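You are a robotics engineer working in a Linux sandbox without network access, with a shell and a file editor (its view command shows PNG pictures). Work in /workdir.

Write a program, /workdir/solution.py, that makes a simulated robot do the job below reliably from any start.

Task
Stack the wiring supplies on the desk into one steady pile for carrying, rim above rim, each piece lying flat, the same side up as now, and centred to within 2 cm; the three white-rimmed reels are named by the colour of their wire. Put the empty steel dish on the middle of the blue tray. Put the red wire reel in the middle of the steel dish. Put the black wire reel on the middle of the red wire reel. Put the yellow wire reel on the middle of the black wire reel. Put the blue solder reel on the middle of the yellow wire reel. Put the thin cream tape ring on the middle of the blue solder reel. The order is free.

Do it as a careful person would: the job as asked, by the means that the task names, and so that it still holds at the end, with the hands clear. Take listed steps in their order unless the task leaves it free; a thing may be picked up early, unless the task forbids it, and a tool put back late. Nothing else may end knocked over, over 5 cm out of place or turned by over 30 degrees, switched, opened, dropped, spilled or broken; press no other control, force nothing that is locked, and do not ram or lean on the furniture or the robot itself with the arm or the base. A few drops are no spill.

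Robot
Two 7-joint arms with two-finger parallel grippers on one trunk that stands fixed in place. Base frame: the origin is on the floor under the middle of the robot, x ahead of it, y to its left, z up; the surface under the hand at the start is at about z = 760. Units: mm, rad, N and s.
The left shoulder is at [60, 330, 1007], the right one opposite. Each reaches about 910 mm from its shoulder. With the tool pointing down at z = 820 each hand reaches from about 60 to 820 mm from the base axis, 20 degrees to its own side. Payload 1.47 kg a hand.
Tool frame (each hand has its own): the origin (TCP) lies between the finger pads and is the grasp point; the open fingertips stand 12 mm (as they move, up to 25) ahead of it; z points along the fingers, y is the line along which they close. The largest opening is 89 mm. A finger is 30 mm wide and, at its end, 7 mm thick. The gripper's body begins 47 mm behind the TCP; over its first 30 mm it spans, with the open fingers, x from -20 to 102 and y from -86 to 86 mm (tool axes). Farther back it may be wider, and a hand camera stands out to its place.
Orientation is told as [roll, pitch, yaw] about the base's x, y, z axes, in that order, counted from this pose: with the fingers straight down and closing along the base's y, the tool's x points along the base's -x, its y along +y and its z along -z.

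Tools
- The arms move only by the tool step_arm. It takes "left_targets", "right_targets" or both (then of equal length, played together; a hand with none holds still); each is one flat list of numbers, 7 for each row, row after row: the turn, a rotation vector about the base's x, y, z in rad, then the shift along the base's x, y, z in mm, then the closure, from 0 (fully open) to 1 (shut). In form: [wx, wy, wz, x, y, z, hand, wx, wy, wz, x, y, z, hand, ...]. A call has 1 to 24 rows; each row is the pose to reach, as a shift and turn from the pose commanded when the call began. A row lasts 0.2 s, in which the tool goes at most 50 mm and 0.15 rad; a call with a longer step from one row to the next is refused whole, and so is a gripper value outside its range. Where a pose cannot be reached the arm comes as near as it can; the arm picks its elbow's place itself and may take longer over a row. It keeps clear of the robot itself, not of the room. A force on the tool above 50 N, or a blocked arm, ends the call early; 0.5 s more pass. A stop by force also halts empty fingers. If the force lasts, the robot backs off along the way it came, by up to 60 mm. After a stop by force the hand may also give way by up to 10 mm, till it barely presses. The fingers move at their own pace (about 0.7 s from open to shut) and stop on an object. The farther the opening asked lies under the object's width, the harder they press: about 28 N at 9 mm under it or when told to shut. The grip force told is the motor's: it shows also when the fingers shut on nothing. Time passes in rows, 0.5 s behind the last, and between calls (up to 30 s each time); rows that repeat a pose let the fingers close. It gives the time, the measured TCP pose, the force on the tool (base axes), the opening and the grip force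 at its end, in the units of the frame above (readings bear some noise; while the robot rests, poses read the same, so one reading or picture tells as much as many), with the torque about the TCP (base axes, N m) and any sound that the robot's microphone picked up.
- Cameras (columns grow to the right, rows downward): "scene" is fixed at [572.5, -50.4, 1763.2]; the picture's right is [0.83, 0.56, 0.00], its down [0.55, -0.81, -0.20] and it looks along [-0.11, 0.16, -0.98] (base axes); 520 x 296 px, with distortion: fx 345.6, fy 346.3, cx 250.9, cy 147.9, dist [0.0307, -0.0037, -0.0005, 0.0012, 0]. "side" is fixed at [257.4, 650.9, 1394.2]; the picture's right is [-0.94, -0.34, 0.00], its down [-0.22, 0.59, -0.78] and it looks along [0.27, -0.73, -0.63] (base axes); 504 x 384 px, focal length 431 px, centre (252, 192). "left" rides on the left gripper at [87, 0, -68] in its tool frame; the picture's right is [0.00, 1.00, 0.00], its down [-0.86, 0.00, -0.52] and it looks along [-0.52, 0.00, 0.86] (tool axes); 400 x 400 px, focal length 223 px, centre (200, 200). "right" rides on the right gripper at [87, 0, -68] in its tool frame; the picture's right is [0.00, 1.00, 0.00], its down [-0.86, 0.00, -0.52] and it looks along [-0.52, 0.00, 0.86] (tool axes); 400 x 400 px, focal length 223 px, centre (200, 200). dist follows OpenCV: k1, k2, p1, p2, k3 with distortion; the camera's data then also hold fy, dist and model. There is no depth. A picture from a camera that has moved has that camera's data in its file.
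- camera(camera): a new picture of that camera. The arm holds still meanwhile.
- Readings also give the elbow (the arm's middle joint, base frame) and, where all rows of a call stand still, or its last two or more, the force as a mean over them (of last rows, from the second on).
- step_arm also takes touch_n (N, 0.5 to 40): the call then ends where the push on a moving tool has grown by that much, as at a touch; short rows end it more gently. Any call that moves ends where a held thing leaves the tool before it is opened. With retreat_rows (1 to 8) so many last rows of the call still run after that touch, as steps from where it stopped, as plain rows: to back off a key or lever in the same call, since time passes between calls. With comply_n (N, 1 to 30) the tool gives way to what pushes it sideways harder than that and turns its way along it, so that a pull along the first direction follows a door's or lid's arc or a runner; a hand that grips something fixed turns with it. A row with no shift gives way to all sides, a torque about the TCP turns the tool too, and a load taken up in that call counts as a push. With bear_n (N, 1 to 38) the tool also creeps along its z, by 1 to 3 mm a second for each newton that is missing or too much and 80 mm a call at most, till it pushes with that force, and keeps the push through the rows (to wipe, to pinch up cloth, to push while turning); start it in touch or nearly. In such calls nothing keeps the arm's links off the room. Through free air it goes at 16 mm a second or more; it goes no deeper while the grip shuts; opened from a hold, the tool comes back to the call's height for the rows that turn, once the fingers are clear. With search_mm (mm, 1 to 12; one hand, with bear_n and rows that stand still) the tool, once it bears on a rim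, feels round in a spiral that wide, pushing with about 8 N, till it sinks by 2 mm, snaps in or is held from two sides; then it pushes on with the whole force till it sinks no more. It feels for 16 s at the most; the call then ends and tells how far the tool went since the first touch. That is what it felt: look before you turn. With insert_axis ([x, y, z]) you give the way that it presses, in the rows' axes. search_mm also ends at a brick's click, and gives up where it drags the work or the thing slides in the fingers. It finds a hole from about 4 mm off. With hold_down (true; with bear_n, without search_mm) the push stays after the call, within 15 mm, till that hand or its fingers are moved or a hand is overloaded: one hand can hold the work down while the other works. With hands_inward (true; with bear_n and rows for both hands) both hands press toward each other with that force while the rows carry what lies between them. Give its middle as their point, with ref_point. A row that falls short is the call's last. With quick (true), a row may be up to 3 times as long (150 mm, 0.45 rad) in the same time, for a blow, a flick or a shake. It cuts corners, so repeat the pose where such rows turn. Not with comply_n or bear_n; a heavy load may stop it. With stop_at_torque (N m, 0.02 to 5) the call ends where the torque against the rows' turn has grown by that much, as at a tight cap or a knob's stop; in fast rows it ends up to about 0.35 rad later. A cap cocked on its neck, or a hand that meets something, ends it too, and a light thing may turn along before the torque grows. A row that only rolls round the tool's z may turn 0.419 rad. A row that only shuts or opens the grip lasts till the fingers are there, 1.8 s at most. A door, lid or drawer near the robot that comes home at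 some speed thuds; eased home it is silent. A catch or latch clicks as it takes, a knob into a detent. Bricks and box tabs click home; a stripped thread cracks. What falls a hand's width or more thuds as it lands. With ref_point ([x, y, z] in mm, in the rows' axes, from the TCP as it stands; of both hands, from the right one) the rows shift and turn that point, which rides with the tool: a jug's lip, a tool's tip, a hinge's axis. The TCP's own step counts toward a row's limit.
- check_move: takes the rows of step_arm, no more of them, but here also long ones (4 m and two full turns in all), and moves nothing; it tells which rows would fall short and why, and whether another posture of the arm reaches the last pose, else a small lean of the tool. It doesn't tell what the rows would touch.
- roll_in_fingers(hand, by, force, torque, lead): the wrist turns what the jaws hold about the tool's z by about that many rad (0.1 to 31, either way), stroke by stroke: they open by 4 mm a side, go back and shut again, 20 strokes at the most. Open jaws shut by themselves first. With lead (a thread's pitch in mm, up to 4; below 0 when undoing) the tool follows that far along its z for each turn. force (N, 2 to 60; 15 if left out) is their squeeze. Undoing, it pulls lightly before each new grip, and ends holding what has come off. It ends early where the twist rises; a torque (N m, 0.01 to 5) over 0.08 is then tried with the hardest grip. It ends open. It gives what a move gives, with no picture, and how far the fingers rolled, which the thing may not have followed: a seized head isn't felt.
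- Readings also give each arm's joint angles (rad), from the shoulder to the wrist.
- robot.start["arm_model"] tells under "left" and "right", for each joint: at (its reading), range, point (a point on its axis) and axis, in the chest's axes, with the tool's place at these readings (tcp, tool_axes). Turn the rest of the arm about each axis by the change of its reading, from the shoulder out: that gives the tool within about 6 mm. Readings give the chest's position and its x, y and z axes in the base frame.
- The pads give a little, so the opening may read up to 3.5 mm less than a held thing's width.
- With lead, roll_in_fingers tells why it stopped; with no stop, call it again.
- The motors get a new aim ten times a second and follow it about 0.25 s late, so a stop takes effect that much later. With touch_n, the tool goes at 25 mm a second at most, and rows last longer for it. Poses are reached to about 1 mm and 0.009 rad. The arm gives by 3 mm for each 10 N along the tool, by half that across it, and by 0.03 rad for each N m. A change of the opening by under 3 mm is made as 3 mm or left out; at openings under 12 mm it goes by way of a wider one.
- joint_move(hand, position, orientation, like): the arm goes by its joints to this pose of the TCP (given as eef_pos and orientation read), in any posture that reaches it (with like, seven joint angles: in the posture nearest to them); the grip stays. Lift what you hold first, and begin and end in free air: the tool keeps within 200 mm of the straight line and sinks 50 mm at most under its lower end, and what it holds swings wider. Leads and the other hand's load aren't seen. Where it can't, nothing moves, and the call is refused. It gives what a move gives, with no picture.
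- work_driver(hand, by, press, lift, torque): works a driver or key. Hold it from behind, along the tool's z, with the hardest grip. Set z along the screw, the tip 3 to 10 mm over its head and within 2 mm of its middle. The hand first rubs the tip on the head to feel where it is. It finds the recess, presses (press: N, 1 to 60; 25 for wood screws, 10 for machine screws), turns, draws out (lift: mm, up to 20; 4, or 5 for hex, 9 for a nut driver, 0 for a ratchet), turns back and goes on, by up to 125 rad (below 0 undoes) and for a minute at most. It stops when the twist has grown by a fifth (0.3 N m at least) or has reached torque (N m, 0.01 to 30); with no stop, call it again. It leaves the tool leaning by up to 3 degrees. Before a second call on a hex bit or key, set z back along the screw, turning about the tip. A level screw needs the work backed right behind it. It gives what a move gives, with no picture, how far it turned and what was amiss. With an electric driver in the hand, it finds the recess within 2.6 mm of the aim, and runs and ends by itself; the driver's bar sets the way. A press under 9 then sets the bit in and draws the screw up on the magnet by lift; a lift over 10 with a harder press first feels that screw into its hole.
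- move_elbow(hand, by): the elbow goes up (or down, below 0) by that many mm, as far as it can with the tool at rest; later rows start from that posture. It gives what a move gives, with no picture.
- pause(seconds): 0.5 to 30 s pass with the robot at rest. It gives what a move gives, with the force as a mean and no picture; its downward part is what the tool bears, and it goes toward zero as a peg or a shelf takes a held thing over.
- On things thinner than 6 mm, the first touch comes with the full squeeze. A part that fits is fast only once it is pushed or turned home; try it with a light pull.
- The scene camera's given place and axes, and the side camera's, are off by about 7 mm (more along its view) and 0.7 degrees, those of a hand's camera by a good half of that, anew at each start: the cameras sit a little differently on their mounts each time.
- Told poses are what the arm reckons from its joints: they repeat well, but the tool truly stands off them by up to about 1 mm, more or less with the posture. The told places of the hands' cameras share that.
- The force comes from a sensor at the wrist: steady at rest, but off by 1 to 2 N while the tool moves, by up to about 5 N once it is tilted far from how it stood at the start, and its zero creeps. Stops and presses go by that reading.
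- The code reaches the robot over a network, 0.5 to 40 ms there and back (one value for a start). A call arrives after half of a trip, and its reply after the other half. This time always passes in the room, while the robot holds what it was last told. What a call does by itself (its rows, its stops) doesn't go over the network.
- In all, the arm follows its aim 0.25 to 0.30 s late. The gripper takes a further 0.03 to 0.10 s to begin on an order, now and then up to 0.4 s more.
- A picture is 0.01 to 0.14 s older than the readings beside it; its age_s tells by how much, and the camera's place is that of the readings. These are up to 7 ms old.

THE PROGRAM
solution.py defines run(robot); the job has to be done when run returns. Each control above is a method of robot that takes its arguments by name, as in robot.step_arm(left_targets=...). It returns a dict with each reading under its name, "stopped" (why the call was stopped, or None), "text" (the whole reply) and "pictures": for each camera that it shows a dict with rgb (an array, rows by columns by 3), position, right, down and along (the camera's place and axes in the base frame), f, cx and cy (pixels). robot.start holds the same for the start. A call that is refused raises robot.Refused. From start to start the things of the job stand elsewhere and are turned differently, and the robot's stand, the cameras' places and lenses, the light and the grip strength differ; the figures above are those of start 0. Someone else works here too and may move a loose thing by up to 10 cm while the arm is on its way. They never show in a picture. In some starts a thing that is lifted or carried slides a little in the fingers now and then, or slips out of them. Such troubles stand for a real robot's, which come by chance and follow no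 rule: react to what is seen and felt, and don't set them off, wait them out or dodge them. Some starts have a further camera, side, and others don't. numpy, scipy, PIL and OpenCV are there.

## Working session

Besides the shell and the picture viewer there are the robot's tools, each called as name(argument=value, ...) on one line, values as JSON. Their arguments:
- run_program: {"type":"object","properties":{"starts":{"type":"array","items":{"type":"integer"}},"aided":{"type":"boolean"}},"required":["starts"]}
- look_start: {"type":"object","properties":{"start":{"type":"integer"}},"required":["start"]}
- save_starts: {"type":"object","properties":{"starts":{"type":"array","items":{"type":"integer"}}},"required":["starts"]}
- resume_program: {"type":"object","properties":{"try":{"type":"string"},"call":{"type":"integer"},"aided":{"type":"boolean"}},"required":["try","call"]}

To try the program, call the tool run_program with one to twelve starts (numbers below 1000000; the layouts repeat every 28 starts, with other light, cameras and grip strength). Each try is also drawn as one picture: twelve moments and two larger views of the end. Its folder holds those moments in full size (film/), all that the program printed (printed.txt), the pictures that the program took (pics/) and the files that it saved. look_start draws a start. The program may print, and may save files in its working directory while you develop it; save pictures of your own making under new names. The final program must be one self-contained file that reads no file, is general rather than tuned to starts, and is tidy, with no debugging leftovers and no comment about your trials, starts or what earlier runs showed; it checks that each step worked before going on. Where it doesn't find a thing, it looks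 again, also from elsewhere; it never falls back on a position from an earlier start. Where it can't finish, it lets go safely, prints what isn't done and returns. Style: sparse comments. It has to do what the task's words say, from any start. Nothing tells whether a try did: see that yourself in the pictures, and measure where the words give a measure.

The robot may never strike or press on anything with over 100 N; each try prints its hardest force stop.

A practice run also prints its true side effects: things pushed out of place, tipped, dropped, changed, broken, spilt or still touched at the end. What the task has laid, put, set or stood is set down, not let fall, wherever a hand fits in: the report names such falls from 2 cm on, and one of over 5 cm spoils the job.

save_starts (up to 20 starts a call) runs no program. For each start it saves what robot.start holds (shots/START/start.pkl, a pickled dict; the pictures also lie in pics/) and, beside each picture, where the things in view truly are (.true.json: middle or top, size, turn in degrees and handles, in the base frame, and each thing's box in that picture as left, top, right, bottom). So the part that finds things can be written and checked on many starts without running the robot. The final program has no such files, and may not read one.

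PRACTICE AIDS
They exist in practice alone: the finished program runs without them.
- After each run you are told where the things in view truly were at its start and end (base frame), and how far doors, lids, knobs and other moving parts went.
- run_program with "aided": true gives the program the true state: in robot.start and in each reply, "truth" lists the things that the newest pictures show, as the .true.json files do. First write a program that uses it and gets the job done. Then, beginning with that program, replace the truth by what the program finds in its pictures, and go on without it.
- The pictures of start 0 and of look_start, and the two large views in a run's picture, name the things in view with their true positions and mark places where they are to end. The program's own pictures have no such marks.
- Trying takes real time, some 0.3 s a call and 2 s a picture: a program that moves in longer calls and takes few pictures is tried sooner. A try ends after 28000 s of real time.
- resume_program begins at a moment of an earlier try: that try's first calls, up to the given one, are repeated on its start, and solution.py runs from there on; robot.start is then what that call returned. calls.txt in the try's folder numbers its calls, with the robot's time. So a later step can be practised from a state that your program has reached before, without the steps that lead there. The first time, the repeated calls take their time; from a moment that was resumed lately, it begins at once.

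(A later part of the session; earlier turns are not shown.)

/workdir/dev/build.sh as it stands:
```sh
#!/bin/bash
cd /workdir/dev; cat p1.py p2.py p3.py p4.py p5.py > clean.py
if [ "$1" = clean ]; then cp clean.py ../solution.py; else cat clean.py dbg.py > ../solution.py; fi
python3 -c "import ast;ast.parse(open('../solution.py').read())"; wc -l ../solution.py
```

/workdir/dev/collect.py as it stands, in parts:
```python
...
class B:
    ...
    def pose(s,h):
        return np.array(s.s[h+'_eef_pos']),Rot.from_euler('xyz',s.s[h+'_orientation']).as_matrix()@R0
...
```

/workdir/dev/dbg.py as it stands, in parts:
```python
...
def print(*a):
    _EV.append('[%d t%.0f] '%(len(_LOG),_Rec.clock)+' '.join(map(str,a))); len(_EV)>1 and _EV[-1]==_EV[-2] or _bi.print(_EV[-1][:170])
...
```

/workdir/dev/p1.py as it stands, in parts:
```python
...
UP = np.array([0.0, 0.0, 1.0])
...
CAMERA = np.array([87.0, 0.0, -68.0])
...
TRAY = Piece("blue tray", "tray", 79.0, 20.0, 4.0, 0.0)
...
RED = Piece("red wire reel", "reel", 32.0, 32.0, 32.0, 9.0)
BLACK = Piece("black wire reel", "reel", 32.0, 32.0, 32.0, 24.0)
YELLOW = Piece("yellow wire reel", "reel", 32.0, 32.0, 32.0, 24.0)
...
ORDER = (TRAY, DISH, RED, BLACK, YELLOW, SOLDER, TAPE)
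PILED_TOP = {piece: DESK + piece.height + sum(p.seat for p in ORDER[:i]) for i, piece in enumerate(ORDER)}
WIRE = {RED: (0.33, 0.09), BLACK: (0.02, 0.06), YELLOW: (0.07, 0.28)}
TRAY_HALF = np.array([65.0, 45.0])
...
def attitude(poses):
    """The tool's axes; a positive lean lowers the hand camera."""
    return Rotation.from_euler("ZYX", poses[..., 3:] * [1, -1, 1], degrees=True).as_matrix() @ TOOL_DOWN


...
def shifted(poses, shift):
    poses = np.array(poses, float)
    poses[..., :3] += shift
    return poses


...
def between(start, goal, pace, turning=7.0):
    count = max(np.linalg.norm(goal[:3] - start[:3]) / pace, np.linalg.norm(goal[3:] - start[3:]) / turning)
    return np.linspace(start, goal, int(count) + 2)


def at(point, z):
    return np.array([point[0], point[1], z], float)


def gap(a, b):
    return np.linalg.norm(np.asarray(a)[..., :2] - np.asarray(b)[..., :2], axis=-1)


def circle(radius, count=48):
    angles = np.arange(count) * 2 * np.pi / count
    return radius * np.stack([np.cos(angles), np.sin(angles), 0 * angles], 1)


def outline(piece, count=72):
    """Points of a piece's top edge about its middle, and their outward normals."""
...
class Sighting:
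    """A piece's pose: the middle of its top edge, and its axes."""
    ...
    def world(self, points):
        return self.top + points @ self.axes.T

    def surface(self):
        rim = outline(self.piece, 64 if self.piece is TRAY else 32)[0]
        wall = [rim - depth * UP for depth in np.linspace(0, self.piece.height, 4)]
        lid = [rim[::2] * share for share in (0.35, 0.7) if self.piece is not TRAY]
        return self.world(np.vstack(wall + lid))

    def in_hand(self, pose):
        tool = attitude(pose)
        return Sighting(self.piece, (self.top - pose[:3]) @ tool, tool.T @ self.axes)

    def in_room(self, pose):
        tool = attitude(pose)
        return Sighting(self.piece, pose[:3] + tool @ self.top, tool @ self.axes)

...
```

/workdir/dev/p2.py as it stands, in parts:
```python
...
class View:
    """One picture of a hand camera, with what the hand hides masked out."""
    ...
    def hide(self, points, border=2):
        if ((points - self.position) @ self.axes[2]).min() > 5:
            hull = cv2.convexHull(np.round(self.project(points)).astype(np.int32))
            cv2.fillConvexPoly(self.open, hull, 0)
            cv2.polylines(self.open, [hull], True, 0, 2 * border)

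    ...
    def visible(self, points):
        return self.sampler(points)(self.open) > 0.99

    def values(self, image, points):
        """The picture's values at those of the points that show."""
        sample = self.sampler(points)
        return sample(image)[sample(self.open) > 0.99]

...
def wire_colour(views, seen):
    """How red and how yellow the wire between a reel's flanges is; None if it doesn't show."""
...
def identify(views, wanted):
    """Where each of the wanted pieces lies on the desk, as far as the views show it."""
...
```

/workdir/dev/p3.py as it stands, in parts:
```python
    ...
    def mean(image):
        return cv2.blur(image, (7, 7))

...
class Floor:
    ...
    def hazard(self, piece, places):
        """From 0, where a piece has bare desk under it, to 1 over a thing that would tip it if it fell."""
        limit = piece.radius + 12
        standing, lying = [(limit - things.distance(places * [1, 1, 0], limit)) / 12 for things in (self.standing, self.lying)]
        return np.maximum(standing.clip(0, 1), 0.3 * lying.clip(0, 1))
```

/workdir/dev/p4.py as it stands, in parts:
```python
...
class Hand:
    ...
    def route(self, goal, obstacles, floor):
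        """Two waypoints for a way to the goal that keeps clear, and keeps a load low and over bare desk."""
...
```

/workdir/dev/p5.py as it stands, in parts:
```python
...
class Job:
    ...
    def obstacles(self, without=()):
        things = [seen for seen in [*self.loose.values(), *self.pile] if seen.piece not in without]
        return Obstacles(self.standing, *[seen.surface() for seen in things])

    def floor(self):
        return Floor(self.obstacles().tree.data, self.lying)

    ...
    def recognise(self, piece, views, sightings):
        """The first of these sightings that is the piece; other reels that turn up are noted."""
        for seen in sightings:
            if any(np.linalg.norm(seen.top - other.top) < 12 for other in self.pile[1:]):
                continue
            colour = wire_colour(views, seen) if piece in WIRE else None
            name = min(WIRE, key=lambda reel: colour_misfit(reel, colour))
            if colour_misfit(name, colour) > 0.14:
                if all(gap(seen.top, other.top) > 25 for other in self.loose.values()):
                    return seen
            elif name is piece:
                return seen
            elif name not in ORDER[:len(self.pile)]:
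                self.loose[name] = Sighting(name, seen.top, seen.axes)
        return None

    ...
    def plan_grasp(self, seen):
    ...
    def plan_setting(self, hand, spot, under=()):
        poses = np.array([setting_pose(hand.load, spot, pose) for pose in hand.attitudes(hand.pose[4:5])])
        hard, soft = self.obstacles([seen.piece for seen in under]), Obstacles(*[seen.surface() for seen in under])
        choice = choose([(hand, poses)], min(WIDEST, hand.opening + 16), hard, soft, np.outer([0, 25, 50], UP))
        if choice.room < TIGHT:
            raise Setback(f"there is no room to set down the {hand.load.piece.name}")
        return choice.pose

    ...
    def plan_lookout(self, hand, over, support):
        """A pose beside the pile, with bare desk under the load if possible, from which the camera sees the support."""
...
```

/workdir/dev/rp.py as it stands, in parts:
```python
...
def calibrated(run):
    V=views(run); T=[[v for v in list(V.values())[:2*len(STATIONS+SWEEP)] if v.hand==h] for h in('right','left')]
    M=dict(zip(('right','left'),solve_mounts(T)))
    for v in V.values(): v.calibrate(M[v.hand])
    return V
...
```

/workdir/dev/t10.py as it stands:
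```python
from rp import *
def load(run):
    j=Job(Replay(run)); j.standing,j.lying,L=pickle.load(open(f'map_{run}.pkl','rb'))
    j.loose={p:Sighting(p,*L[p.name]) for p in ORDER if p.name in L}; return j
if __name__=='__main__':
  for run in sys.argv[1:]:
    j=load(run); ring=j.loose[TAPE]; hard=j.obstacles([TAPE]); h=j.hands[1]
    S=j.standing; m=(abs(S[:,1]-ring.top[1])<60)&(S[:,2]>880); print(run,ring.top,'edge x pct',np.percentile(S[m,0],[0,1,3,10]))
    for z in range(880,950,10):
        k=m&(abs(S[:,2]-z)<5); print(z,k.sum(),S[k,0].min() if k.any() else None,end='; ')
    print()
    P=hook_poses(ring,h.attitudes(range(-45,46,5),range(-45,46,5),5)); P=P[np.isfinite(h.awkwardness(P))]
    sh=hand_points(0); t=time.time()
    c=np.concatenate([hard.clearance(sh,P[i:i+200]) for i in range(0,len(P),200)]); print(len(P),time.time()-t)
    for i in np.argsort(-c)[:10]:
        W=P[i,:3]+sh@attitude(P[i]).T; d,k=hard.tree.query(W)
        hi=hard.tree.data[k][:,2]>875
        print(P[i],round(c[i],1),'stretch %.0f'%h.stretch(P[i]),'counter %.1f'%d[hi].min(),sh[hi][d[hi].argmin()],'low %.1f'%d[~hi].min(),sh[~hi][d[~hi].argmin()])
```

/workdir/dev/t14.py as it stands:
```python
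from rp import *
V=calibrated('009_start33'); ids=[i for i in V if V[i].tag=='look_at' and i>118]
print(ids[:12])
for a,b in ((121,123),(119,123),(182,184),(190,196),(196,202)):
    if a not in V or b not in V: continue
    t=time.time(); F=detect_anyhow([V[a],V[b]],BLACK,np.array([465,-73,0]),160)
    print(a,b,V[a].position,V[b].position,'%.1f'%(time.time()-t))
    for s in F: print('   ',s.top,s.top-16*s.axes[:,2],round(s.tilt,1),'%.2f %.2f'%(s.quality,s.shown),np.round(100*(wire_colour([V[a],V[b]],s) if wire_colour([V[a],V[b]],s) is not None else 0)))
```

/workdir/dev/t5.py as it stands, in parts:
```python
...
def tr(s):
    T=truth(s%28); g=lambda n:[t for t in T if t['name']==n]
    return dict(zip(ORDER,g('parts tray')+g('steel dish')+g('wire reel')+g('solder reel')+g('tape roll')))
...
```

View /workdir/dev/o.png

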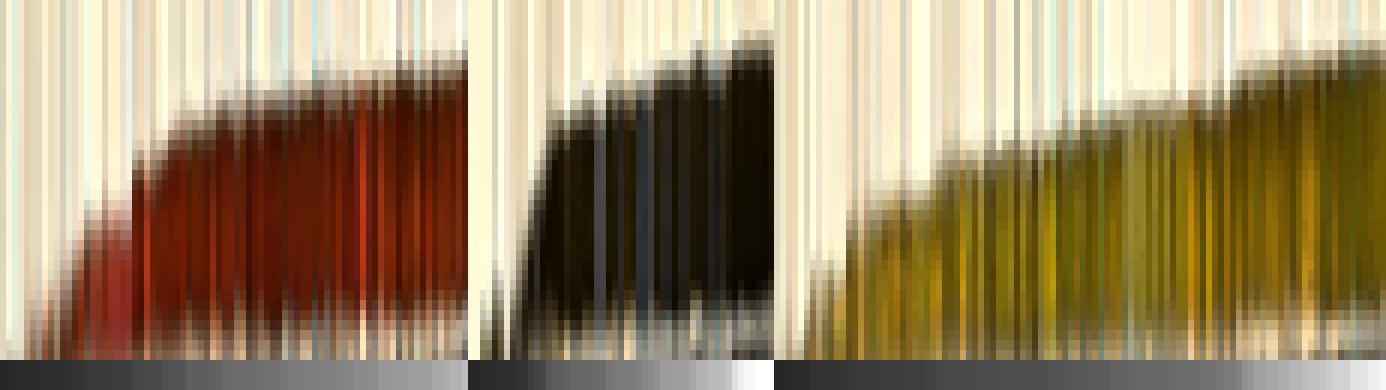

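```bash
cd /workdir/dev; python3 - <<'E'
import pickle,numpy as np
S=pickle.load(open('reels.pkl','rb'))
for lo,hi in((.4,.45),(.45,.5),(.5,.55),(.55,.65),(.65,.9),(.9,9)):
    for k in range(3):
        c=[]
        for s in S:
            if s[1]==k and lo<=s[2]<hi:
                r,g,b=np.median(s[4][22:28],0)/s[5]; c.append((r-g,g-b))
        if c: print(lo,k,len(c),(np.percentile(c,[0,50,100],axis=0)*100).T.round().tolist())
E
grep -n "def wire_colour" -A18 p2.py
```

```text
0.4 0 2 [[5.0, 10.0, 15.0], [1.0, 2.0, 3.0]]
0.4 1 1 [[-1.0, -1.0, -1.0], [-0.0, -0.0, -0.0]]
0.4 2 4 [[-1.0, 2.0, 8.0], [-1.0, 10.0, 23.0]]
0.45 0 8 [[12.0, 28.0, 31.0], [2.0, 4.0, 7.0]]
0.45 1 1 [[2.0, 2.0, 2.0], [6.0, 6.0, 6.0]]
0.45 2 11 [[4.0, 9.0, 12.0], [20.0, 30.0, 35.0]]
0.5 0 1 [[37.0, 37.0, 37.0], [10.0, 10.0, 10.0]]
0.5 1 1 [[1.0, 1.0, 1.0], [1.0, 1.0, 1.0]]
0.5 2 3 [[6.0, 9.0, 10.0], [31.0, 38.0, 42.0]]
0.55 0 5 [[26.0, 32.0, 52.0], [6.0, 9.0, 12.0]]
0.55 1 1 [[3.0, 3.0, 3.0], [4.0, 4.0, 4.0]]
0.55 2 18 [[3.0, 7.0, 14.0], [27.0, 36.0, 53.0]]
0.65 0 18 [[24.0, 28.0, 38.0], [6.0, 9.0, 11.0]]
0.65 1 10 [[-2.0, 3.0, 3.0], [-5.0, 6.0, 8.0]]
0.65 2 27 [[2.0, 6.0, 16.0], [29.0, 35.0, 58.0]]
0.9 0 32 [[23.0, 29.0, 52.0], [4.0, 9.0, 14.0]]
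0.9 1 28 [[-2.0, 2.0, 5.0], [-4.0, 3.0, 10.0]]
0.9 2 29 [[4.0, 9.0, 18.0], [28.0, 33.0, 44.0]]
209:def wire_colour(views, seen):
210-    """How red and how yellow the wire between a reel's flanges is; None if it doesn't show."""
211-    colours = []
212-    for view in views:
213-        toward = (view.position - seen.top) @ seen.axes
214-        slope = np.hypot(*toward[:2]) / toward[2]
215-        if slope > 0.45:
216-            angles = np.arctan2(toward[1], toward[0]) + np.linspace(-0.6, 0.6, 9)
217-            points = [[26 * np.cos(a), 26 * np.sin(a), -depth] for a in angles for depth in np.linspace(5 + 7 / slope, 26, 4)]
218-            wire, face = view.values(view.rgb, seen.world(np.array(points))), view.values(view.rgb, seen.world(circle(20, 24)))
219-            if len(wire) > 26 and len(face) > 5:
220-                red, green, blue = np.median(wire, 0) / np.median(face, 0)
221-                colours.append(np.array([red - green, green - blue]) / (red + green + 0.25))
222-    return np.median(colours, 0) if colours else None
223-
224-
225-def colour_misfit(piece, colour):
226-    return 0.15 if colour is None else np.linalg.norm(colour - WIRE[piece])
227-
```

```bash
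cd /workdir/dev; python3 - <<'E'
s=open('p2.py').read()
old=s[s.index("        slope = np.hypot(*toward[:2]) / toward[2]\n        if slope > 0.45"):s.index("    return np.median(colours, 0) if colours else None")]
new='''        if np.hypot(*toward[:2]) > 0.52 * toward[2]:
            angles = np.arctan2(toward[1], toward[0]) + np.linspace(-0.6, 0.6, 9)
            wall = np.array([[26 * np.cos(a), 26 * np.sin(a), -depth] for a in angles for depth in (22, 24, 26, 27)])
            wire, face = [view.values(view.rgb, seen.world(points)) for points in (wall, circle(20, 24))]
            if len(wire) > 26 and len(face) > 5:
                colour = -np.diff(np.median(wire, 0) / np.median(face, 0))
                colours.append(colour / max(1.0, np.linalg.norm(colour) / 0.35))
'''
s=s.replace(old,new); open('p2.py','w').write(s)
s=open('p1.py').read()
s=s.replace("WIRE = {RED: (0.33, 0.09), BLACK: (0.02, 0.06), YELLOW: (0.07, 0.28)}","WIRE = {RED: (0.29, 0.08), BLACK: (0.02, 0.04), YELLOW: (0.08, 0.32)}")
open('p1.py','w').write(s)
E
python3 t14.py | cut -c1-110; cat > t16.py <<'E'
from t5 import *
for run in sys.argv[1:]:
    s=int(run.split('start')[1]); V=list(calibrated(run).values())[:24]; F=identify(V,ORDER); T=tr(s)
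    print(run,[round(float(gap(F[p].top,T[p]['centre'])),1) if p in F else None for p in ORDER],[np.round(100*wire_colour(V,F[p])).tolist() for p in WIRE])
E
python3 t16.py 008_start0 008_start7 009_start29 009_start33 009_start39 009_start48 009_start53; ./build.sh
```

```text
[119, 121, 123, 182, 184, 190, 196, 202, 204, 210, 216, 218]
121 123 [ 355.  -136.1 1028.4] [ 418.4  -86.3 1029.1] 1.8
    [499.8 -80.9 802.3] [493.2 -80.2 787.7] 24.4 1.00 1.00 [3. 6.]
    [ 571.5 -110.8  792. ] [ 571.5 -110.8  776. ] 0.0 0.99 1.00 [ 6. 21.]
    [408.9 -73.1 801.1] [409.3 -72.2 785.1] 3.2 1.00 0.93 0
119 123 [ 394.6  -67.5 1008.2] [ 418.4  -86.3 1029.1] 1.8
    [498.6 -80.7 804.7] [491.9 -80.4 790.2] 25.0 1.00 1.00 [3. 9.]
    [ 571.2 -110.9  792. ] [ 571.2 -110.9  776. ] 0.0 0.99 1.00 [ 5. 22.]
    [409.  -72.1 804.5] [408.4 -74.1 788.7] 7.5 1.00 0.93 0
182 184 [ 436.3  -70.2 1029.4] [ 510.7  -21.2 1028.2] 1.7
    [ 571.1 -111.2  792. ] [ 571.1 -111.2  776. ] 0.0 1.00 1.00 [ 7. 24.]
    [499.4 -80.8 803.6] [492.9 -80.6 789. ] 24.0 1.00 1.00 [ 4. 10.]
    [409.4 -72.3 800.8] [408.3 -72.7 784.8] 4.2 1.00 0.84 0
190 196 [ 507.8  -98.  1028.6] [ 434.3  -67.2 1028.9] 1.7
    [ 571.2 -111.6  792. ] [ 571.2 -111.6  776. ] 0.0 1.00 1.00 [ 8. 24.]
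    [499.3 -81.3 804.6] [492.7 -81.1 790. ] 24.2 0.99 0.94 [ 4. 10.]
196 202 [ 434.3  -67.2 1028.9] [ 441.4  -70.5 1027.9] 1.7
    [ 571.4 -111.9  792. ] [ 571.4 -111.9  776. ] 0.0 1.00 1.00 [ 7. 23.]
    [498.4 -81.4 807. ] [491.6 -81.  792.5] 25.4 1.00 1.00 [ 3. 11.]
    [410.  -73.  803.4] [407.1 -73.6 787.7] 10.4 1.00 0.66 0
008_start0 [0.5, 1.0, 0.8, 0.8, 0.8, 0.6, 2.6] [[28.0, 9.0], [2.0, 6.0], [9.0, 34.0]]
008_start7 [1.2, 1.1, 1.1, 1.0, 1.2, 0.7, 1.4] [[30.0, 9.0], [2.0, 5.0], [7.0, 33.0]]
009_start29 [1.6, 1.9, 0.7, 0.8, 0.7, 1.0, 0.8] [[28.0, 9.0], [2.0, 5.0], [4.0, 33.0]]
009_start33 [0.4, 1.5, 0.7, 0.7, 0.7, 0.1, 1.3] [[28.0, 8.0], [2.0, 3.0], [7.0, 30.0]]
009_start39 [0.7, 0.8, 0.1, 0.8, 0.2, 0.3, 1.9] [[29.0, 10.0], [2.0, 4.0], [6.0, 30.0]]
009_start48 [0.2, 0.8, 0.6, 0.7, 0.7, 0.5, 1.6] [[31.0, 8.0], [2.0, 7.0], [10.0, 33.0]]
009_start53 [1.2, 0.8, 1.0, 1.3, 1.5, 1.2, 2.1] [[27.0, 8.0], [1.0, 2.0], [5.0, 34.0]]
1202 ../solution.py
```

```bash
cd /workdir/dev; python3 - <<'E'
s=open('p5.py').read()
s=s.replace("if any(np.linalg.norm(seen.top - other.top) < 12 for other in self.pile[1:]):","if any(np.linalg.norm(seen.top - other.top) < 22 for other in self.pile if other.piece.kind == piece.kind):")
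open('p5.py','w').write(s)
E
./build.sh; cat > t17.py <<'E'
from t10 import *
# dry run of the carry planning
j=load('009_start48'); V=calibrated('009_start48'); j.pile=[j.loose.pop(TRAY)]
for piece in ORDER[1:]:
    seen=j.loose[piece]; t=time.time(); hand,g,room=j.plan_grasp(seen); del j.loose[piece]
    hand.pose=g; hand.opening=2*piece.radius; hand.load=seen.in_hand(g); hand.pose=shifted(g,8*UP)
    def look():
        tool=attitude(hand.pose); pic=dict(rgb=np.zeros((400,400,3)),position=hand.pose[:3]+tool@CAMERA,right=tool@[0,1,0],down=tool@[-.856,0,-.517],along=tool@[-.517,0,.856],f=223,cx=200,cy=200)
        v=View(pic,hand.pose,hand.opening,np.zeros(6)); v.hide(hand.load.in_room(hand.pose).surface()); return v
    hand.look=look
    sup=j.pile[-1]; sunk=(sup.piece.height-sup.piece.seat)*UP; pose=j.plan_setting(hand,sup.top-sunk,j.pile); over=shifted(pose,sunk+10*UP)
    lo=j.plan_lookout(hand,over,sup); t1=time.time(); w=hand.route(lo,j.obstacles(),j.floor())
    tr=np.vstack([between(a,b,5) for a,b in zip([hand.pose,*w],[*w,lo])]); hz=j.floor().hazard(piece,tr[:,:3])
    hand.pose=lo; shown=look().visible(sup.world(outline(sup.piece)[0])).mean()
    print(piece.name,hand.name,'lookout',lo-over,'shown %.2f'%shown,'from',g[:3],'via',w[0][:3],w[1][:3],'to',lo[:3],'exposed %d of %d'%(hz.sum()*5,len(hz)*5),'%.1f %.1f'%(t1-t,time.time()-t1))
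    hand.load=None; j.pile.append(Sighting(piece,at(sup.top,PILED_TOP[piece])))
E
python3 t17.py
```

```text
1202 ../solution.py
steel dish left lookout [  0. 120.  20.   0.   0.   0.] shown 0.54 from [357.5 257.5 793. ] via [357.5 257.5 833. ] [489.9 149.8 833. ] to [489.9 149.8 843. ] exposed 0 of 240 0.1 0.2
red wire reel left lookout [90.  0. 20.  0.  0.  0.] shown 0.71 from [603.3  90.5 802.9] via [603.3  90.5 842.9] [579.9  74.8 842.9] to [579.9  29.8 868.9] exposed 7 of 135 0.2 0.2
black wire reel right lookout [90.  0.  0.  0.  0.  0.] shown 0.71 from [ 510.3 -116.7  787.9] via [542.1 -84.9 827.9] [611.7  -2.  827.9] to [579.9  29.8 837.9] exposed 1 of 235 0.1 0.2
yellow wire reel right lookout [90.  0.  0.  0.  0.  0.] shown 0.71 from [658.3 -85.6 787.9] via [626.5 -53.8 827.9] [611.7  -2.  827.9] to [579.9  29.8 869.9] exposed 2 of 195 0.1 0.2
blue solder reel right lookout [-96.6  25.9   0.    0.    0.    0. ] shown 0.71 from [355.  -15.5 787.9] via [355.  -15.5 827.9] [393.3  55.7 827.9] to [393.3  55.7 901.9] exposed 0 of 210 0.1 0.2
tape ring left lookout [77.3 20.7  0.   0.   0.   0. ] shown 1.00 from [649.6 253.2 785.5] via [604.6 253.2 825.5] [567.2 230.5 825.5] to [567.2  50.5 925.5] exposed 20 of 330 0.5 0.2
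```

run_program(starts=[29,53,49,33,39])

```text
start 29: the simulator could not run this start; take another

start 53: the simulator could not run this start; take another

start 49: the program ran to its end; ended at 333 s after 178 calls; force stops 0; side effects: none; picture: runs/010_start49/film.png
truly, at the start (base frame, mm): steel dish middle [288.0, 220.0, 776.0], turned -127.0 degrees; parts tray middle [293.0, -247.0, 770.0], turned -59.0 degrees; wire reel middle [554.0, -111.0, 776.0], turned -162.0 degrees; wire reel middle [443.0, -289.0, 776.0], turned -140.0 degrees; wire reel middle [588.0, -233.0, 776.0], turned -179.0 degrees; solder reel middle [258.0, -104.0, 773.0], turned 50.0 degrees; tape roll middle [674.0, -51.0, 762.0], turned 55.0 degrees; charging lead middle [467.0, 181.0, 762.0]; charging lead plug middle [548.0, 136.0, 763.0], turned -82.0 degrees; screen wipe middle [575.0, 50.0, 763.0], its own corners [[599.0, 33.0, 762.0], [596.0, 69.0, 762.0], [551.0, 66.0, 767.0], [555.0, 31.0, 771.0]], 100% lying open; microfibre cloth middle [397.0, -518.0, 761.0], its own corners [[498.0, -598.0, 761.0], [479.0, -422.0, 761.0], [302.0, -440.0, 761.0], [321.0, -616.0, 761.0]], 100% lying open; screen wipe middle [578.0, 28.0, 762.0], its own corners [[618.0, 23.0, 760.0], [570.0, 68.0, 761.0], [540.0, 34.0, 771.0], [586.0, -11.0, 762.0]], 100% lying open; lens protector pack middle [668.0, 154.0, 807.0], turned 105.0 degrees; screen wipe middle [601.0, 21.0, 761.0], its own corners [[639.0, 8.0, 761.0], [628.0, 50.0, 760.0], [564.0, 33.0, 765.0], [575.0, -9.0, 763.0]], 100% lying open; lens film card middle [571.0, 229.0, 761.0], turned 75.0 degrees; screen wipe middle [599.0, -517.0, 761.0], its own corners [[624.0, -517.0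, 763.0], [616.0, -497.0, 763.0], [574.0, -516.0, 761.0], [583.0, -536.0, 761.0]], 100% lying open
truly, at the end (base frame, mm): steel dish middle [294.0, -245.0, 780.0], turned -147.0 degrees; parts tray middle [293.0, -247.0, 770.0], turned -59.0 degrees; wire reel middle [293.0, -244.0, 784.0], turned -154.0 degrees; wire reel middle [294.0, -243.0, 816.0], turned -131.0 degrees; wire reel middle [295.0, -243.0, 848.0], turned -169.0 degrees; solder reel middle [294.0, -243.0, 877.0], turned 19.0 degrees; tape roll middle [294.0, -242.0, 892.0], turned 55.0 degrees; meter power switch middle [514.0, 440.0, 987.0], turned to -18.0 degrees (shut -18.0, open 18.0); video signal meter middle [490.0, 470.0, 992.0], turned 85.0 degrees; channel dial middle [515.0, 486.0, 985.0], turned to 0.0 degrees (shut 0.0, open 180.0); charging lead middle [467.0, 181.0, 762.0]; microfibre cloth middle [397.0, -518.0, 761.0], its own corners [[498.0, -598.0, 761.0], [479.0, -422.0, 761.0], [302.0, -440.0, 761.0], [321.0, -616.0, 761.0]], 100% lying open; screen protector sleeve middle [556.0, 274.0, 763.0], turned 85.0 degrees; screen protector sleeve middle [577.0, 278.0, 765.0], turned 84.0 degrees; lens film card middle [571.0, 229.0, 761.0], turned 75.0 degrees; charging lead plug middle [548.0, 136.0, 763.0], turned -82.0 degrees
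truly, parts that move: meter power switch turns from -18 (shut) to 18 (open) degrees: -18 at the start, -18 to -18 on the way, -18 at the end; channel dial turns from 0 (shut) to 180 (open) degrees: 0 at the start, 0 to 0 on the way, 0 at the end; first drone motor bell turns from 0 (shut) to 360 (open) degrees: -0 at the start, -0 to -0 on the way, -0 at the end; second drone motor bell turns from 0 (shut) to 360 (open) degrees: 0 at the start, 0 to 0 on the way, 0 at the end; flight stack case lid turns from 0 (shut) to 170 (open) degrees: -0 at the start, -0 to -0 on the way, -0 at the end
[178 t332] The pile is complete.
calls 178 pics 56 cpu 31 wall 286

start 33: the program ran to its end; ended at 423 s after 219 calls; force stops 0; side effects: none; picture: runs/010_start33/film.png
truly, at the start (base frame, mm): steel dish middle [296.0, 144.0, 776.0], turned -125.0 degrees; parts tray middle [410.0, -72.0, 770.0], turned -4.0 degrees; wire reel middle [570.0, 0.0, 776.0], turned 90.0 degrees; wire reel middle [384.0, -199.0, 776.0], turned 71.0 degrees; wire reel middle [571.0, -111.0, 776.0], turned -17.0 degrees; solder reel middle [289.0, 14.0, 773.0], turned 115.0 degrees; tape roll middle [598.0, 208.0, 762.0], turned 134.0 degrees; screen wipe middle [575.0, 150.0, 763.0], its own corners [[599.0, 134.0, 762.0], [596.0, 169.0, 762.0], [551.0, 166.0, 767.0], [555.0, 131.0, 771.0]], 100% lying open; screen wipe middle [578.0, 129.0, 762.0], its own corners [[618.0, 123.0, 760.0], [570.0, 168.0, 761.0], [540.0, 134.0, 771.0], [586.0, 89.0, 762.0]], 100% lying open; charging lead middle [467.0, 281.0, 762.0]; charging lead plug middle [548.0, 236.0, 763.0], turned -82.0 degrees; screen wipe middle [601.0, 121.0, 761.0], its own corners [[639.0,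 108.0, 761.0], [628.0, 151.0, 760.0], [564.0, 134.0, 765.0], [575.0, 91.0, 763.0]], 100% lying open; lens protector pack middle [668.0, 254.0, 807.0], turned 105.0 degrees; microfibre cloth middle [397.0, -418.0, 761.0], its own corners [[498.0, -498.0, 761.0], [479.0, -322.0, 761.0], [302.0, -340.0, 761.0], [321.0, -516.0, 761.0]], 100% lying open; suction cup middle [672.0, 127.0, 770.0], turned 90.0 degrees; lens film card middle [571.0, 330.0, 761.0], turned 75.0 degrees
truly, at the end (base frame, mm): steel dish middle [409.0, -72.0, 780.0], turned -75.0 degrees; parts tray middle [410.0, -72.0, 770.0], turned -4.0 degrees; wire reel middle [409.0, -71.0, 784.0], turned 76.0 degrees; wire reel middle [410.0, -71.0, 816.0], turned 100.0 degrees; wire reel middle [410.0, -71.0, 848.0], turned -5.0 degrees; solder reel middle [410.0, -70.0, 877.0], turned 115.0 degrees; tape roll middle [409.0, -70.0, 892.0], turned 152.0 degrees; microfibre cloth middle [397.0, -418.0, 761.0], its own corners [[498.0, -498.0, 761.0], [479.0, -322.0, 761.0], [302.0, -340.0, 761.0], [321.0, -516.0, 761.0]], 100% lying open; charging lead middle [467.0, 281.0, 762.0]; charging lead plug middle [548.0, 236.0, 763.0], turned -82.0 degrees; screen protector sleeve middle [556.0, 375.0, 763.0], turned 85.0 degrees; lens film card middle [571.0, 330.0, 761.0], turned 75.0 degrees; screen protector sleeve middle [577.0, 378.0, 765.0], turned 84.0 degrees
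truly, parts that move: flight stack case lid turns from 0 (shut) to 170 (open) degrees: -0 at the start, -0 to -0 on the way, -0 at the end; first drone motor bell turns from 0 (shut) to 360 (open) degrees: -0 at the start, -0 to -0 on the way, -0 at the end; second drone motor bell turns from 0 (shut) to 360 (open) degrees: 0 at the start, 0 to 0 on the way, 0 at the end
[87 t188] Setback: the red wire reel slipped out of the fingers
[147 t292] Setback: the yellow wire reel slipped out of the fingers
[219 t423] The pile is complete.
calls 219 pics 66 cpu 37 wall 338

start 39: the program ran to its end; ended at 687 s after 318 calls; force stops 0; side effects: none; picture: runs/010_start39/film.png
truly, at the start (base frame, mm): steel dish middle [474.0, 229.0, 776.0], turned 60.0 degrees; parts tray middle [339.0, -75.0, 770.0], turned 175.0 degrees; wire reel middle [620.0, 50.0, 776.0], turned 90.0 degrees; wire reel middle [414.0, -213.0, 776.0], turned 151.0 degrees; wire reel middle [618.0, -177.0, 776.0], turned 17.0 degrees; solder reel middle [333.0, 39.0, 773.0], turned -162.0 degrees; tape roll middle [828.0, 251.0, 762.0], turned 131.0 degrees; charging lead middle [517.0, 331.0, 762.0]; charging lead plug middle [598.0, 286.0, 763.0], turned -82.0 degrees; screen wipe middle [625.0, 200.0, 763.0], its own corners [[649.0, 184.0, 762.0], [646.0, 219.0, 762.0], [601.0, 216.0, 767.0], [605.0, 181.0, 771.0]], 100% lying open; screen wipe middle [628.0, 179.0, 762.0], its own corners [[668.0, 173.0, 760.0], [620.0, 218.0, 761.0], [590.0, 184.0, 771.0], [636.0, 139.0, 762.0]], 100% lying open; screen wipe middle [651.0, 171.0, 761.0], its own corners [[689.0, 158.0, 761.0], [678.0, 201.0, 760.0], [614.0, 184.0, 765.0], [625.0, 141.0, 763.0]], 100% lying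 open; lens protector pack middle [718.0, 304.0, 807.0], turned 105.0 degrees; lens film card middle [621.0, 380.0, 761.0], turned 75.0 degrees; screen protector sleeve middle [606.0, 425.0, 763.0], turned 85.0 degrees; phone charger middle [734.0, 242.0, 770.0], turned 88.0 degrees
truly, at the end (base frame, mm): steel dish middle [340.0, -74.0, 780.0], turned 80.0 degrees; parts tray middle [339.0, -75.0, 770.0], turned 175.0 degrees; wire reel middle [339.0, -75.0, 784.0], turned 71.0 degrees; wire reel middle [340.0, -74.0, 816.0], turned 171.0 degrees; wire reel middle [342.0, -74.0, 848.0], turned 35.0 degrees; solder reel middle [340.0, -74.0, 877.0], turned 138.0 degrees; tape roll middle [338.0, -74.0, 892.0], turned 105.0 degrees; microfibre cloth middle [447.0, -368.0, 761.0], its own corners [[548.0, -448.0, 761.0], [529.0, -272.0, 761.0], [352.0, -290.0, 761.0], [371.0, -466.0, 761.0]], 100% lying open; charging lead middle [517.0, 331.0, 762.0]; video signal meter middle [540.0, 620.0, 992.0], turned 85.0 degrees
truly, parts that move: flight stack case lid turns from 0 (shut) to 170 (open) degrees: -0 at the start, -0 to -0 on the way, -0 at the end; first drone motor bell turns from 0 (shut) to 360 (open) degrees: -0 at the start, -0 to -0 on the way, -0 at the end; second drone motor bell turns from 0 (shut) to 360 (open) degrees: 0 at the start, 0 to 0 on the way, 0 at the end
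[178 t370] Setback: the fingers missed the tape ring
[193 t401] Setback: the fingers missed the tape ring
[208 t432] Setback: the fingers missed the tape ring
[225 t471] Setback: the tape ring slipped out of the fingers
[238 t539] Setback: no place to look from
[318 t687] The pile is complete.
calls 318 pics 96 cpu 143 wall 643
```

```bash
cd /workdir; ls -la runs/010_start29 runs/010_start53 2>&1 | head -20; free -m; df -h /workdir | tail -1; sed -n '/tape ring., .left/,$p' runs/010_start39/events.txt | grep -v -e route -e 'stop: ' | cut -c1-175 | tail -62
```

```text
runs/010_start29:
total 88
drwxr-xr-x  4 agent agent  4096 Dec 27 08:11 .
drwxr-xr-x 31 agent agent  4096 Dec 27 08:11 ..
drwxr-xr-x  2 agent agent 12288 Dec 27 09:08 .link
drwxr-xr-x  2 agent agent  4096 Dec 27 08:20 pics
-rw-r--r--  1 agent agent  1285 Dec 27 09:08 printed.txt
-rw-r--r--  1 agent agent 59037 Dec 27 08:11 solution.py

runs/010_start53:
total 88
drwxr-xr-x  4 agent agent  4096 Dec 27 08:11 .
drwxr-xr-x 31 agent agent  4096 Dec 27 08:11 ..
drwxr-xr-x  2 agent agent 12288 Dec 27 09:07 .link
drwxr-xr-x  2 agent agent  4096 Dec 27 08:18 pics
-rw-r--r--  1 agent agent  1285 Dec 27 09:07 printed.txt
-rw-r--r--  1 agent agent 59037 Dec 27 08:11 solution.py
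               total        used        free      shared  buff/cache   available
Mem:            3984         351        3650          13         205        3632
Swap:              0           0           0
/dev/vda        252G  2.4G   79G   3% /
[155 t300] plan_grasp ('tape ring', 'left', [830.2, 252.0, 789.7, 30.0, 25.0, -0.0], 1.0) cpu0.3
[155 t300] plan_grasp ('tape ring', 'left', [826.5, 219.0, 789.9, 40.0, 35.0, 0.0], 13.0) cpu0.3
[155 t300] plan_grasp ('tape ring', 'left', [815.2, 221.8, 789.7, 10.0, 25.0, -0.0], 8.0) cpu0.4
[155 t300] plan_grasp ('tape ring', 'left', [826.5, 204.0, 789.9, 40.0, 35.0, 0.0], 12.2) cpu0.3
[155 t300] plan_grasp ('tape ring', 'left', [813.3, 205.6, 789.9, 40.0, 30.0, 0.0], 17.0) cpu0.4
[155 t300] plan_grasp ('tape ring', 'left', [826.1, 189.6, 789.9, 30.0, 35.0, 0.0], 16.4) cpu0.2
[155 t300] plan_grasp ('tape ring', 'left', [804.9, 207.7, 788.7, 10.0, 15.0, -0.0], 9.6) cpu0.5
[155 t300] plan_grasp ('tape ring', 'left', [813.1, 190.8, 789.9, 30.0, 30.0, 0.0], 21.0) cpu0.3
[159 t329] feel (False, 'goal', [817.7, 201.5, 798.0, 100.0, 25.0, -27.5], 'short', [5.1, 45.5, -6.1]) cpu0.0
[160 t330] feel (True, 'goal', [823.0, 248.8, 786.4, 100.0, 30.0, -25.0], 'short', [0.1, -0.1, 1.8]) cpu0.0
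[162 t335] feel (False, 'goal', [822.8, 234.9, 789.1, 100.0, 27.5, -25.0], 'short', [-17.2, -43.4, -0.3]) cpu0.0
[163 t336] draw_out True cpu15.6
[163 t336] pick ('tape ring', []) cpu16.0
[169 t349] recognise ('tape ring', 2, ([819.3, 197.1, 765.0], 0.0, 100.0, 100.0)) cpu0.0
[169 t349] plan_grasp ('tape ring', 'left', [816.1, 194.4, 789.9, 40.0, 35.0, 0.0], 19.6) cpu0.3
[172 t359] recognise ('tape ring', 1, ([817.1, 195.5, 765.0], 0.0, 98.6, 100.0)) cpu0.0
[174 t364] feel (True, 'goal', [813.9, 192.8, 784.2, 40.0, 35.0, 0.0], 'short', [0.6, -0.1, 3.3]) cpu0.0
[178 t370] Setback: the fingers missed the tape ring
[184 t381] recognise ('tape ring', 2, ([821.8, 199.6, 765.0], 0.0, 100.0, 100.0)) cpu0.0
[184 t381] plan_grasp ('tape ring', 'left', [818.6, 196.9, 789.9, 40.0, 35.0, 0.0], 19.5) cpu0.3
[187 t391] recognise ('tape ring', 1, ([819.8, 198.5, 765.0], 0.0, 100.0, 100.0)) cpu0.0
[189 t395] feel (True, 'goal', [816.6, 195.8, 784.2, 40.0, 35.0, 0.0], 'short', [0.7, 0.1, 3.3]) cpu0.0
[193 t401] Setback: the fingers missed the tape ring
[199 t412] recognise ('tape ring', 2, ([823.4, 206.1, 765.0], 0.0, 100.0, 100.0)) cpu0.0
[199 t412] plan_grasp ('tape ring', 'left', [820.2, 203.4, 789.9, 40.0, 35.0, 0.0], 18.0) cpu0.3
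[202 t422] recognise ('tape ring', 1, ([821.4, 204.4, 765.0], 0.0, 98.6, 100.0)) cpu0.0
[204 t427] feel (True, 'goal', [818.2, 201.7, 784.2, 40.0, 35.0, 0.0], 'short', [0.6, -0.2, 3.4]) cpu0.0
[208 t432] Setback: the fingers missed the tape ring
[214 t447] recognise ('tape ring', 2, ([833.4, 200.6, 765.0], 0.0, 100.0, 100.0)) cpu0.0
[214 t447] plan_grasp ('tape ring', 'left', [829.7, 198.5, 789.9, 30.0, 35.0, 0.0], 12.2) cpu0.2
[217 t457] recognise ('tape ring', 1, ([830.9, 199.1, 765.0], 0.0, 95.8, 100.0)) cpu0.0
[219 t461] feel (True, 'goal', [827.2, 197.0, 784.2, 30.0, 35.0, 0.0], 'short', [-0.3, 0.3, 3.5]) cpu0.0
[222 t465] pick ('tape ring', [(31.6, [826.7, 197.3, 798.3, 30.1, 35.1, -0.3])]) cpu6.5
[222 t465] plan_setting [334.2, -74.0, 920.4, 0.0, 35.1, 0.0] cpu0.1
[223 t465] measure_load ([8.3, -0.9, 27.3], 'tilt', 0.0) cpu0.0
[223 t465] plan_lookout ([0.0, 80.0, 0.0], 'hazard', 0.0) cpu0.1
[225 t471] Setback: the tape ring slipped out of the fingers
[230 t483] recount (6, [338.0, -74.6, 780.0], [338.0, -74.6, 890.0]) cpu0.3
[238 t539] recognise ('tape ring', 2, None) cpu0.0
[238 t539] Setback: no place to look from
[292 t637] plan_grasp ('tape ring', 'left', [648.5, 122.2, 785.5, 100.0, -0.0, 0.0], 25.0) cpu0.0
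[296 t648] recognise ('tape ring', 1, ([648.9, 123.6, 765.0], 0.0, 100.0, 100.0)) cpu0.0
[298 t652] feel (True, 'goal', [648.9, 123.6, 779.8, 100.0, -0.0, 0.0], 'short', [0.2, 0.3, 3.3]) cpu0.0
[301 t656] pick ('tape ring', [(32.8, [648.7, 123.6, 793.8, 100.2, -0.0, 0.2])]) cpu3.6
[301 t656] plan_setting [338.0, -74.6, 915.6, 0.0, -0.0, 0.0] cpu0.1
[302 t656] measure_load ([-0.0, 0.0, 20.6], 'tilt', 0.0) cpu0.0
[302 t656] plan_lookout ([20.7, 77.3, 0.0], 'hazard', 0.0) cpu0.1
[305 t664] measure_load ([-0.0, 0.0, 20.6], 'tilt', 0.4) cpu0.0
[307 t666] measure_load ([-0.0, 0.0, 20.6], 'tilt', 0.4) cpu0.0
[309 t670] feel (True, 'goal', [338.5, -73.5, 908.6, -0.3, -0.2, -0.1], 'short', [0.6, -0.7, 7.0]) cpu0.0
[313 t674] stack ('tape ring', [338.4, -73.6, 890.0], [336.8, -74.4, 895.0]) cpu0.6
[317 t684] recount (7, [337.7, -74.9, 780.0], [337.7, -74.9, 895.0]) cpu0.3
[318 t687] The pile is complete.
```

```bash
cd /workdir; cat runs/010_start29/printed.txt | cut -c1-400; echo; cat runs/010_start53/printed.txt | cut -c1-400; ls -lat runs/010_start29/.link | head -8; ls runs/010_start29/pics | tail -3; ls runs/010_start53/pics | tail -3
```

```text
[137 t262] Setback: the blue solder reel is not where it was
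[202 t512] Setback: no clear way for the left hand
[202 t512] Setback: no clear way for the left hand
[202 t512] Setback: no clear way for the left hand
[202 t512] Setback: no clear way for the left hand
[202 t512] Setback: no clear way for the left hand
[202 t512] Setback: no clear way for the left hand
[202 t512] Setback: no clear way for the left hand
[202 t512] Setback: no clear way for the left hand
[202 t512] Setback: no clear way for the left hand
[202 t512] Setback: no clear way for the left hand
[202 t512] Setback: no clear way for the left hand
[202 t512] Setback: no clear way for the left hand
[202 t512] Setback: no clear way for the left hand
[202 t512] Setback: no clear way for the left hand
[202 t512] Setback: no clear way for the left hand
[202 t512] Setback: no clear way for the left hand
[202 t512] Setback: no clear way for the left hand
[202 t512] Setback: no clear way for the left hand
[202 t512] Setback: no clear way for the left hand
[202 t512] Setback: no clear way for the left hand
[202 t512] Setback: no clear way for the left hand
[202 t512] Setback: no clear way for the left hand
[202 t512] Setback: no clear way for the left hand
[202 t512] Setback: no clear way for the left hand

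[116 t227] Setback: the yellow wire reel is not where it was
[171 t404] Setback: no clear way for the left hand
[171 t404] Setback: no clear way for the left hand
[171 t404] Setback: no clear way for the left hand
[171 t404] Setback: no clear way for the left hand
[171 t404] Setback: no clear way for the left hand
[171 t404] Setback: no clear way for the left hand
[171 t404] Setback: no clear way for the left hand
[171 t404] Setback: no clear way for the left hand
[171 t404] Setback: no clear way for the left hand
[171 t404] Setback: no clear way for the left hand
[171 t404] Setback: no clear way for the left hand
[171 t404] Setback: no clear way for the left hand
[171 t404] Setback: no clear way for the left hand
[171 t404] Setback: no clear way for the left hand
[171 t404] Setback: no clear way for the left hand
[171 t404] Setback: no clear way for the left hand
[171 t404] Setback: no clear way for the left hand
[171 t404] Setback: no clear way for the left hand
[171 t404] Setback: no clear way for the left hand
[171 t404] Setback: no clear way for the left hand
[171 t404] Setback: no clear way for the left hand
[171 t404] Setback: no clear way for the left hand
[171 t404] Setback: no clear way for the left hand
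[171 t404] Setback: no clear way for the left hand
total 1644
drwxr-xr-x 2 agent agent 12288 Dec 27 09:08 .
-rw-r--r-- 1 agent agent  2330 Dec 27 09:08 call203
-rw-r--r-- 1 agent agent   168 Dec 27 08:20 call202
-rw-r--r-- 1 agent agent    61 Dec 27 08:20 call201
-rw-r--r-- 1 agent agent  2914 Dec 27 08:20 call200
-rw-r--r-- 1 agent agent  2883 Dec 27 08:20 call199
-rw-r--r-- 1 agent agent  2154 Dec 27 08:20 call198
233_left.png
238_left.json
238_left.png
196_left.png
201_left.json
201_left.png
```

```bash
cd /workdir/dev; python3 - <<'E'
import json,glob,cv2,numpy as np
ims=[]
for s in (29,53):
    F=sorted(glob.glob(f'../runs/010_start{s}/pics/*.png'))[-4:]
    for f in F:
        d=json.load(open(f[:-3]+'json')); print(f[8:],np.round(d['position']),np.round(d['along'],2))
        im=cv2.resize(cv2.imread(f),(330,330)); cv2.putText(im,f.split('/')[-1],(3,14),0,.5,(0,255,255)); ims.append(im)
cv2.imwrite('o.png',np.vstack([np.hstack(ims[:4]),np.hstack(ims[4:])]))
E
```

```text
010_start29/pics/213_left.png [ 620.  140. 1019.] [ 0.76  0.44 -0.48]
010_start29/pics/215_left.png [ 695.  240. 1020.] [ 0.71  0.13 -0.7 ]
010_start29/pics/233_left.png [ 621.   81. 1020.] [ 0.76  0.44 -0.48]
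010_start29/pics/238_left.png [ 676.  399. 1020.] [ 0.56 -0.67 -0.48]
010_start53/pics/171_right.png [406. -40. 955.] [ 0.62 -0.22 -0.75]
010_start53/pics/178_right.png [406. -41. 993.] [ 0.62 -0.22 -0.75]
010_start53/pics/196_left.png [ 610.   65. 1020.] [ 0.83  0.3  -0.48]
010_start53/pics/201_left.png [ 684.  341. 1020.] [ 0.56 -0.67 -0.49]
```

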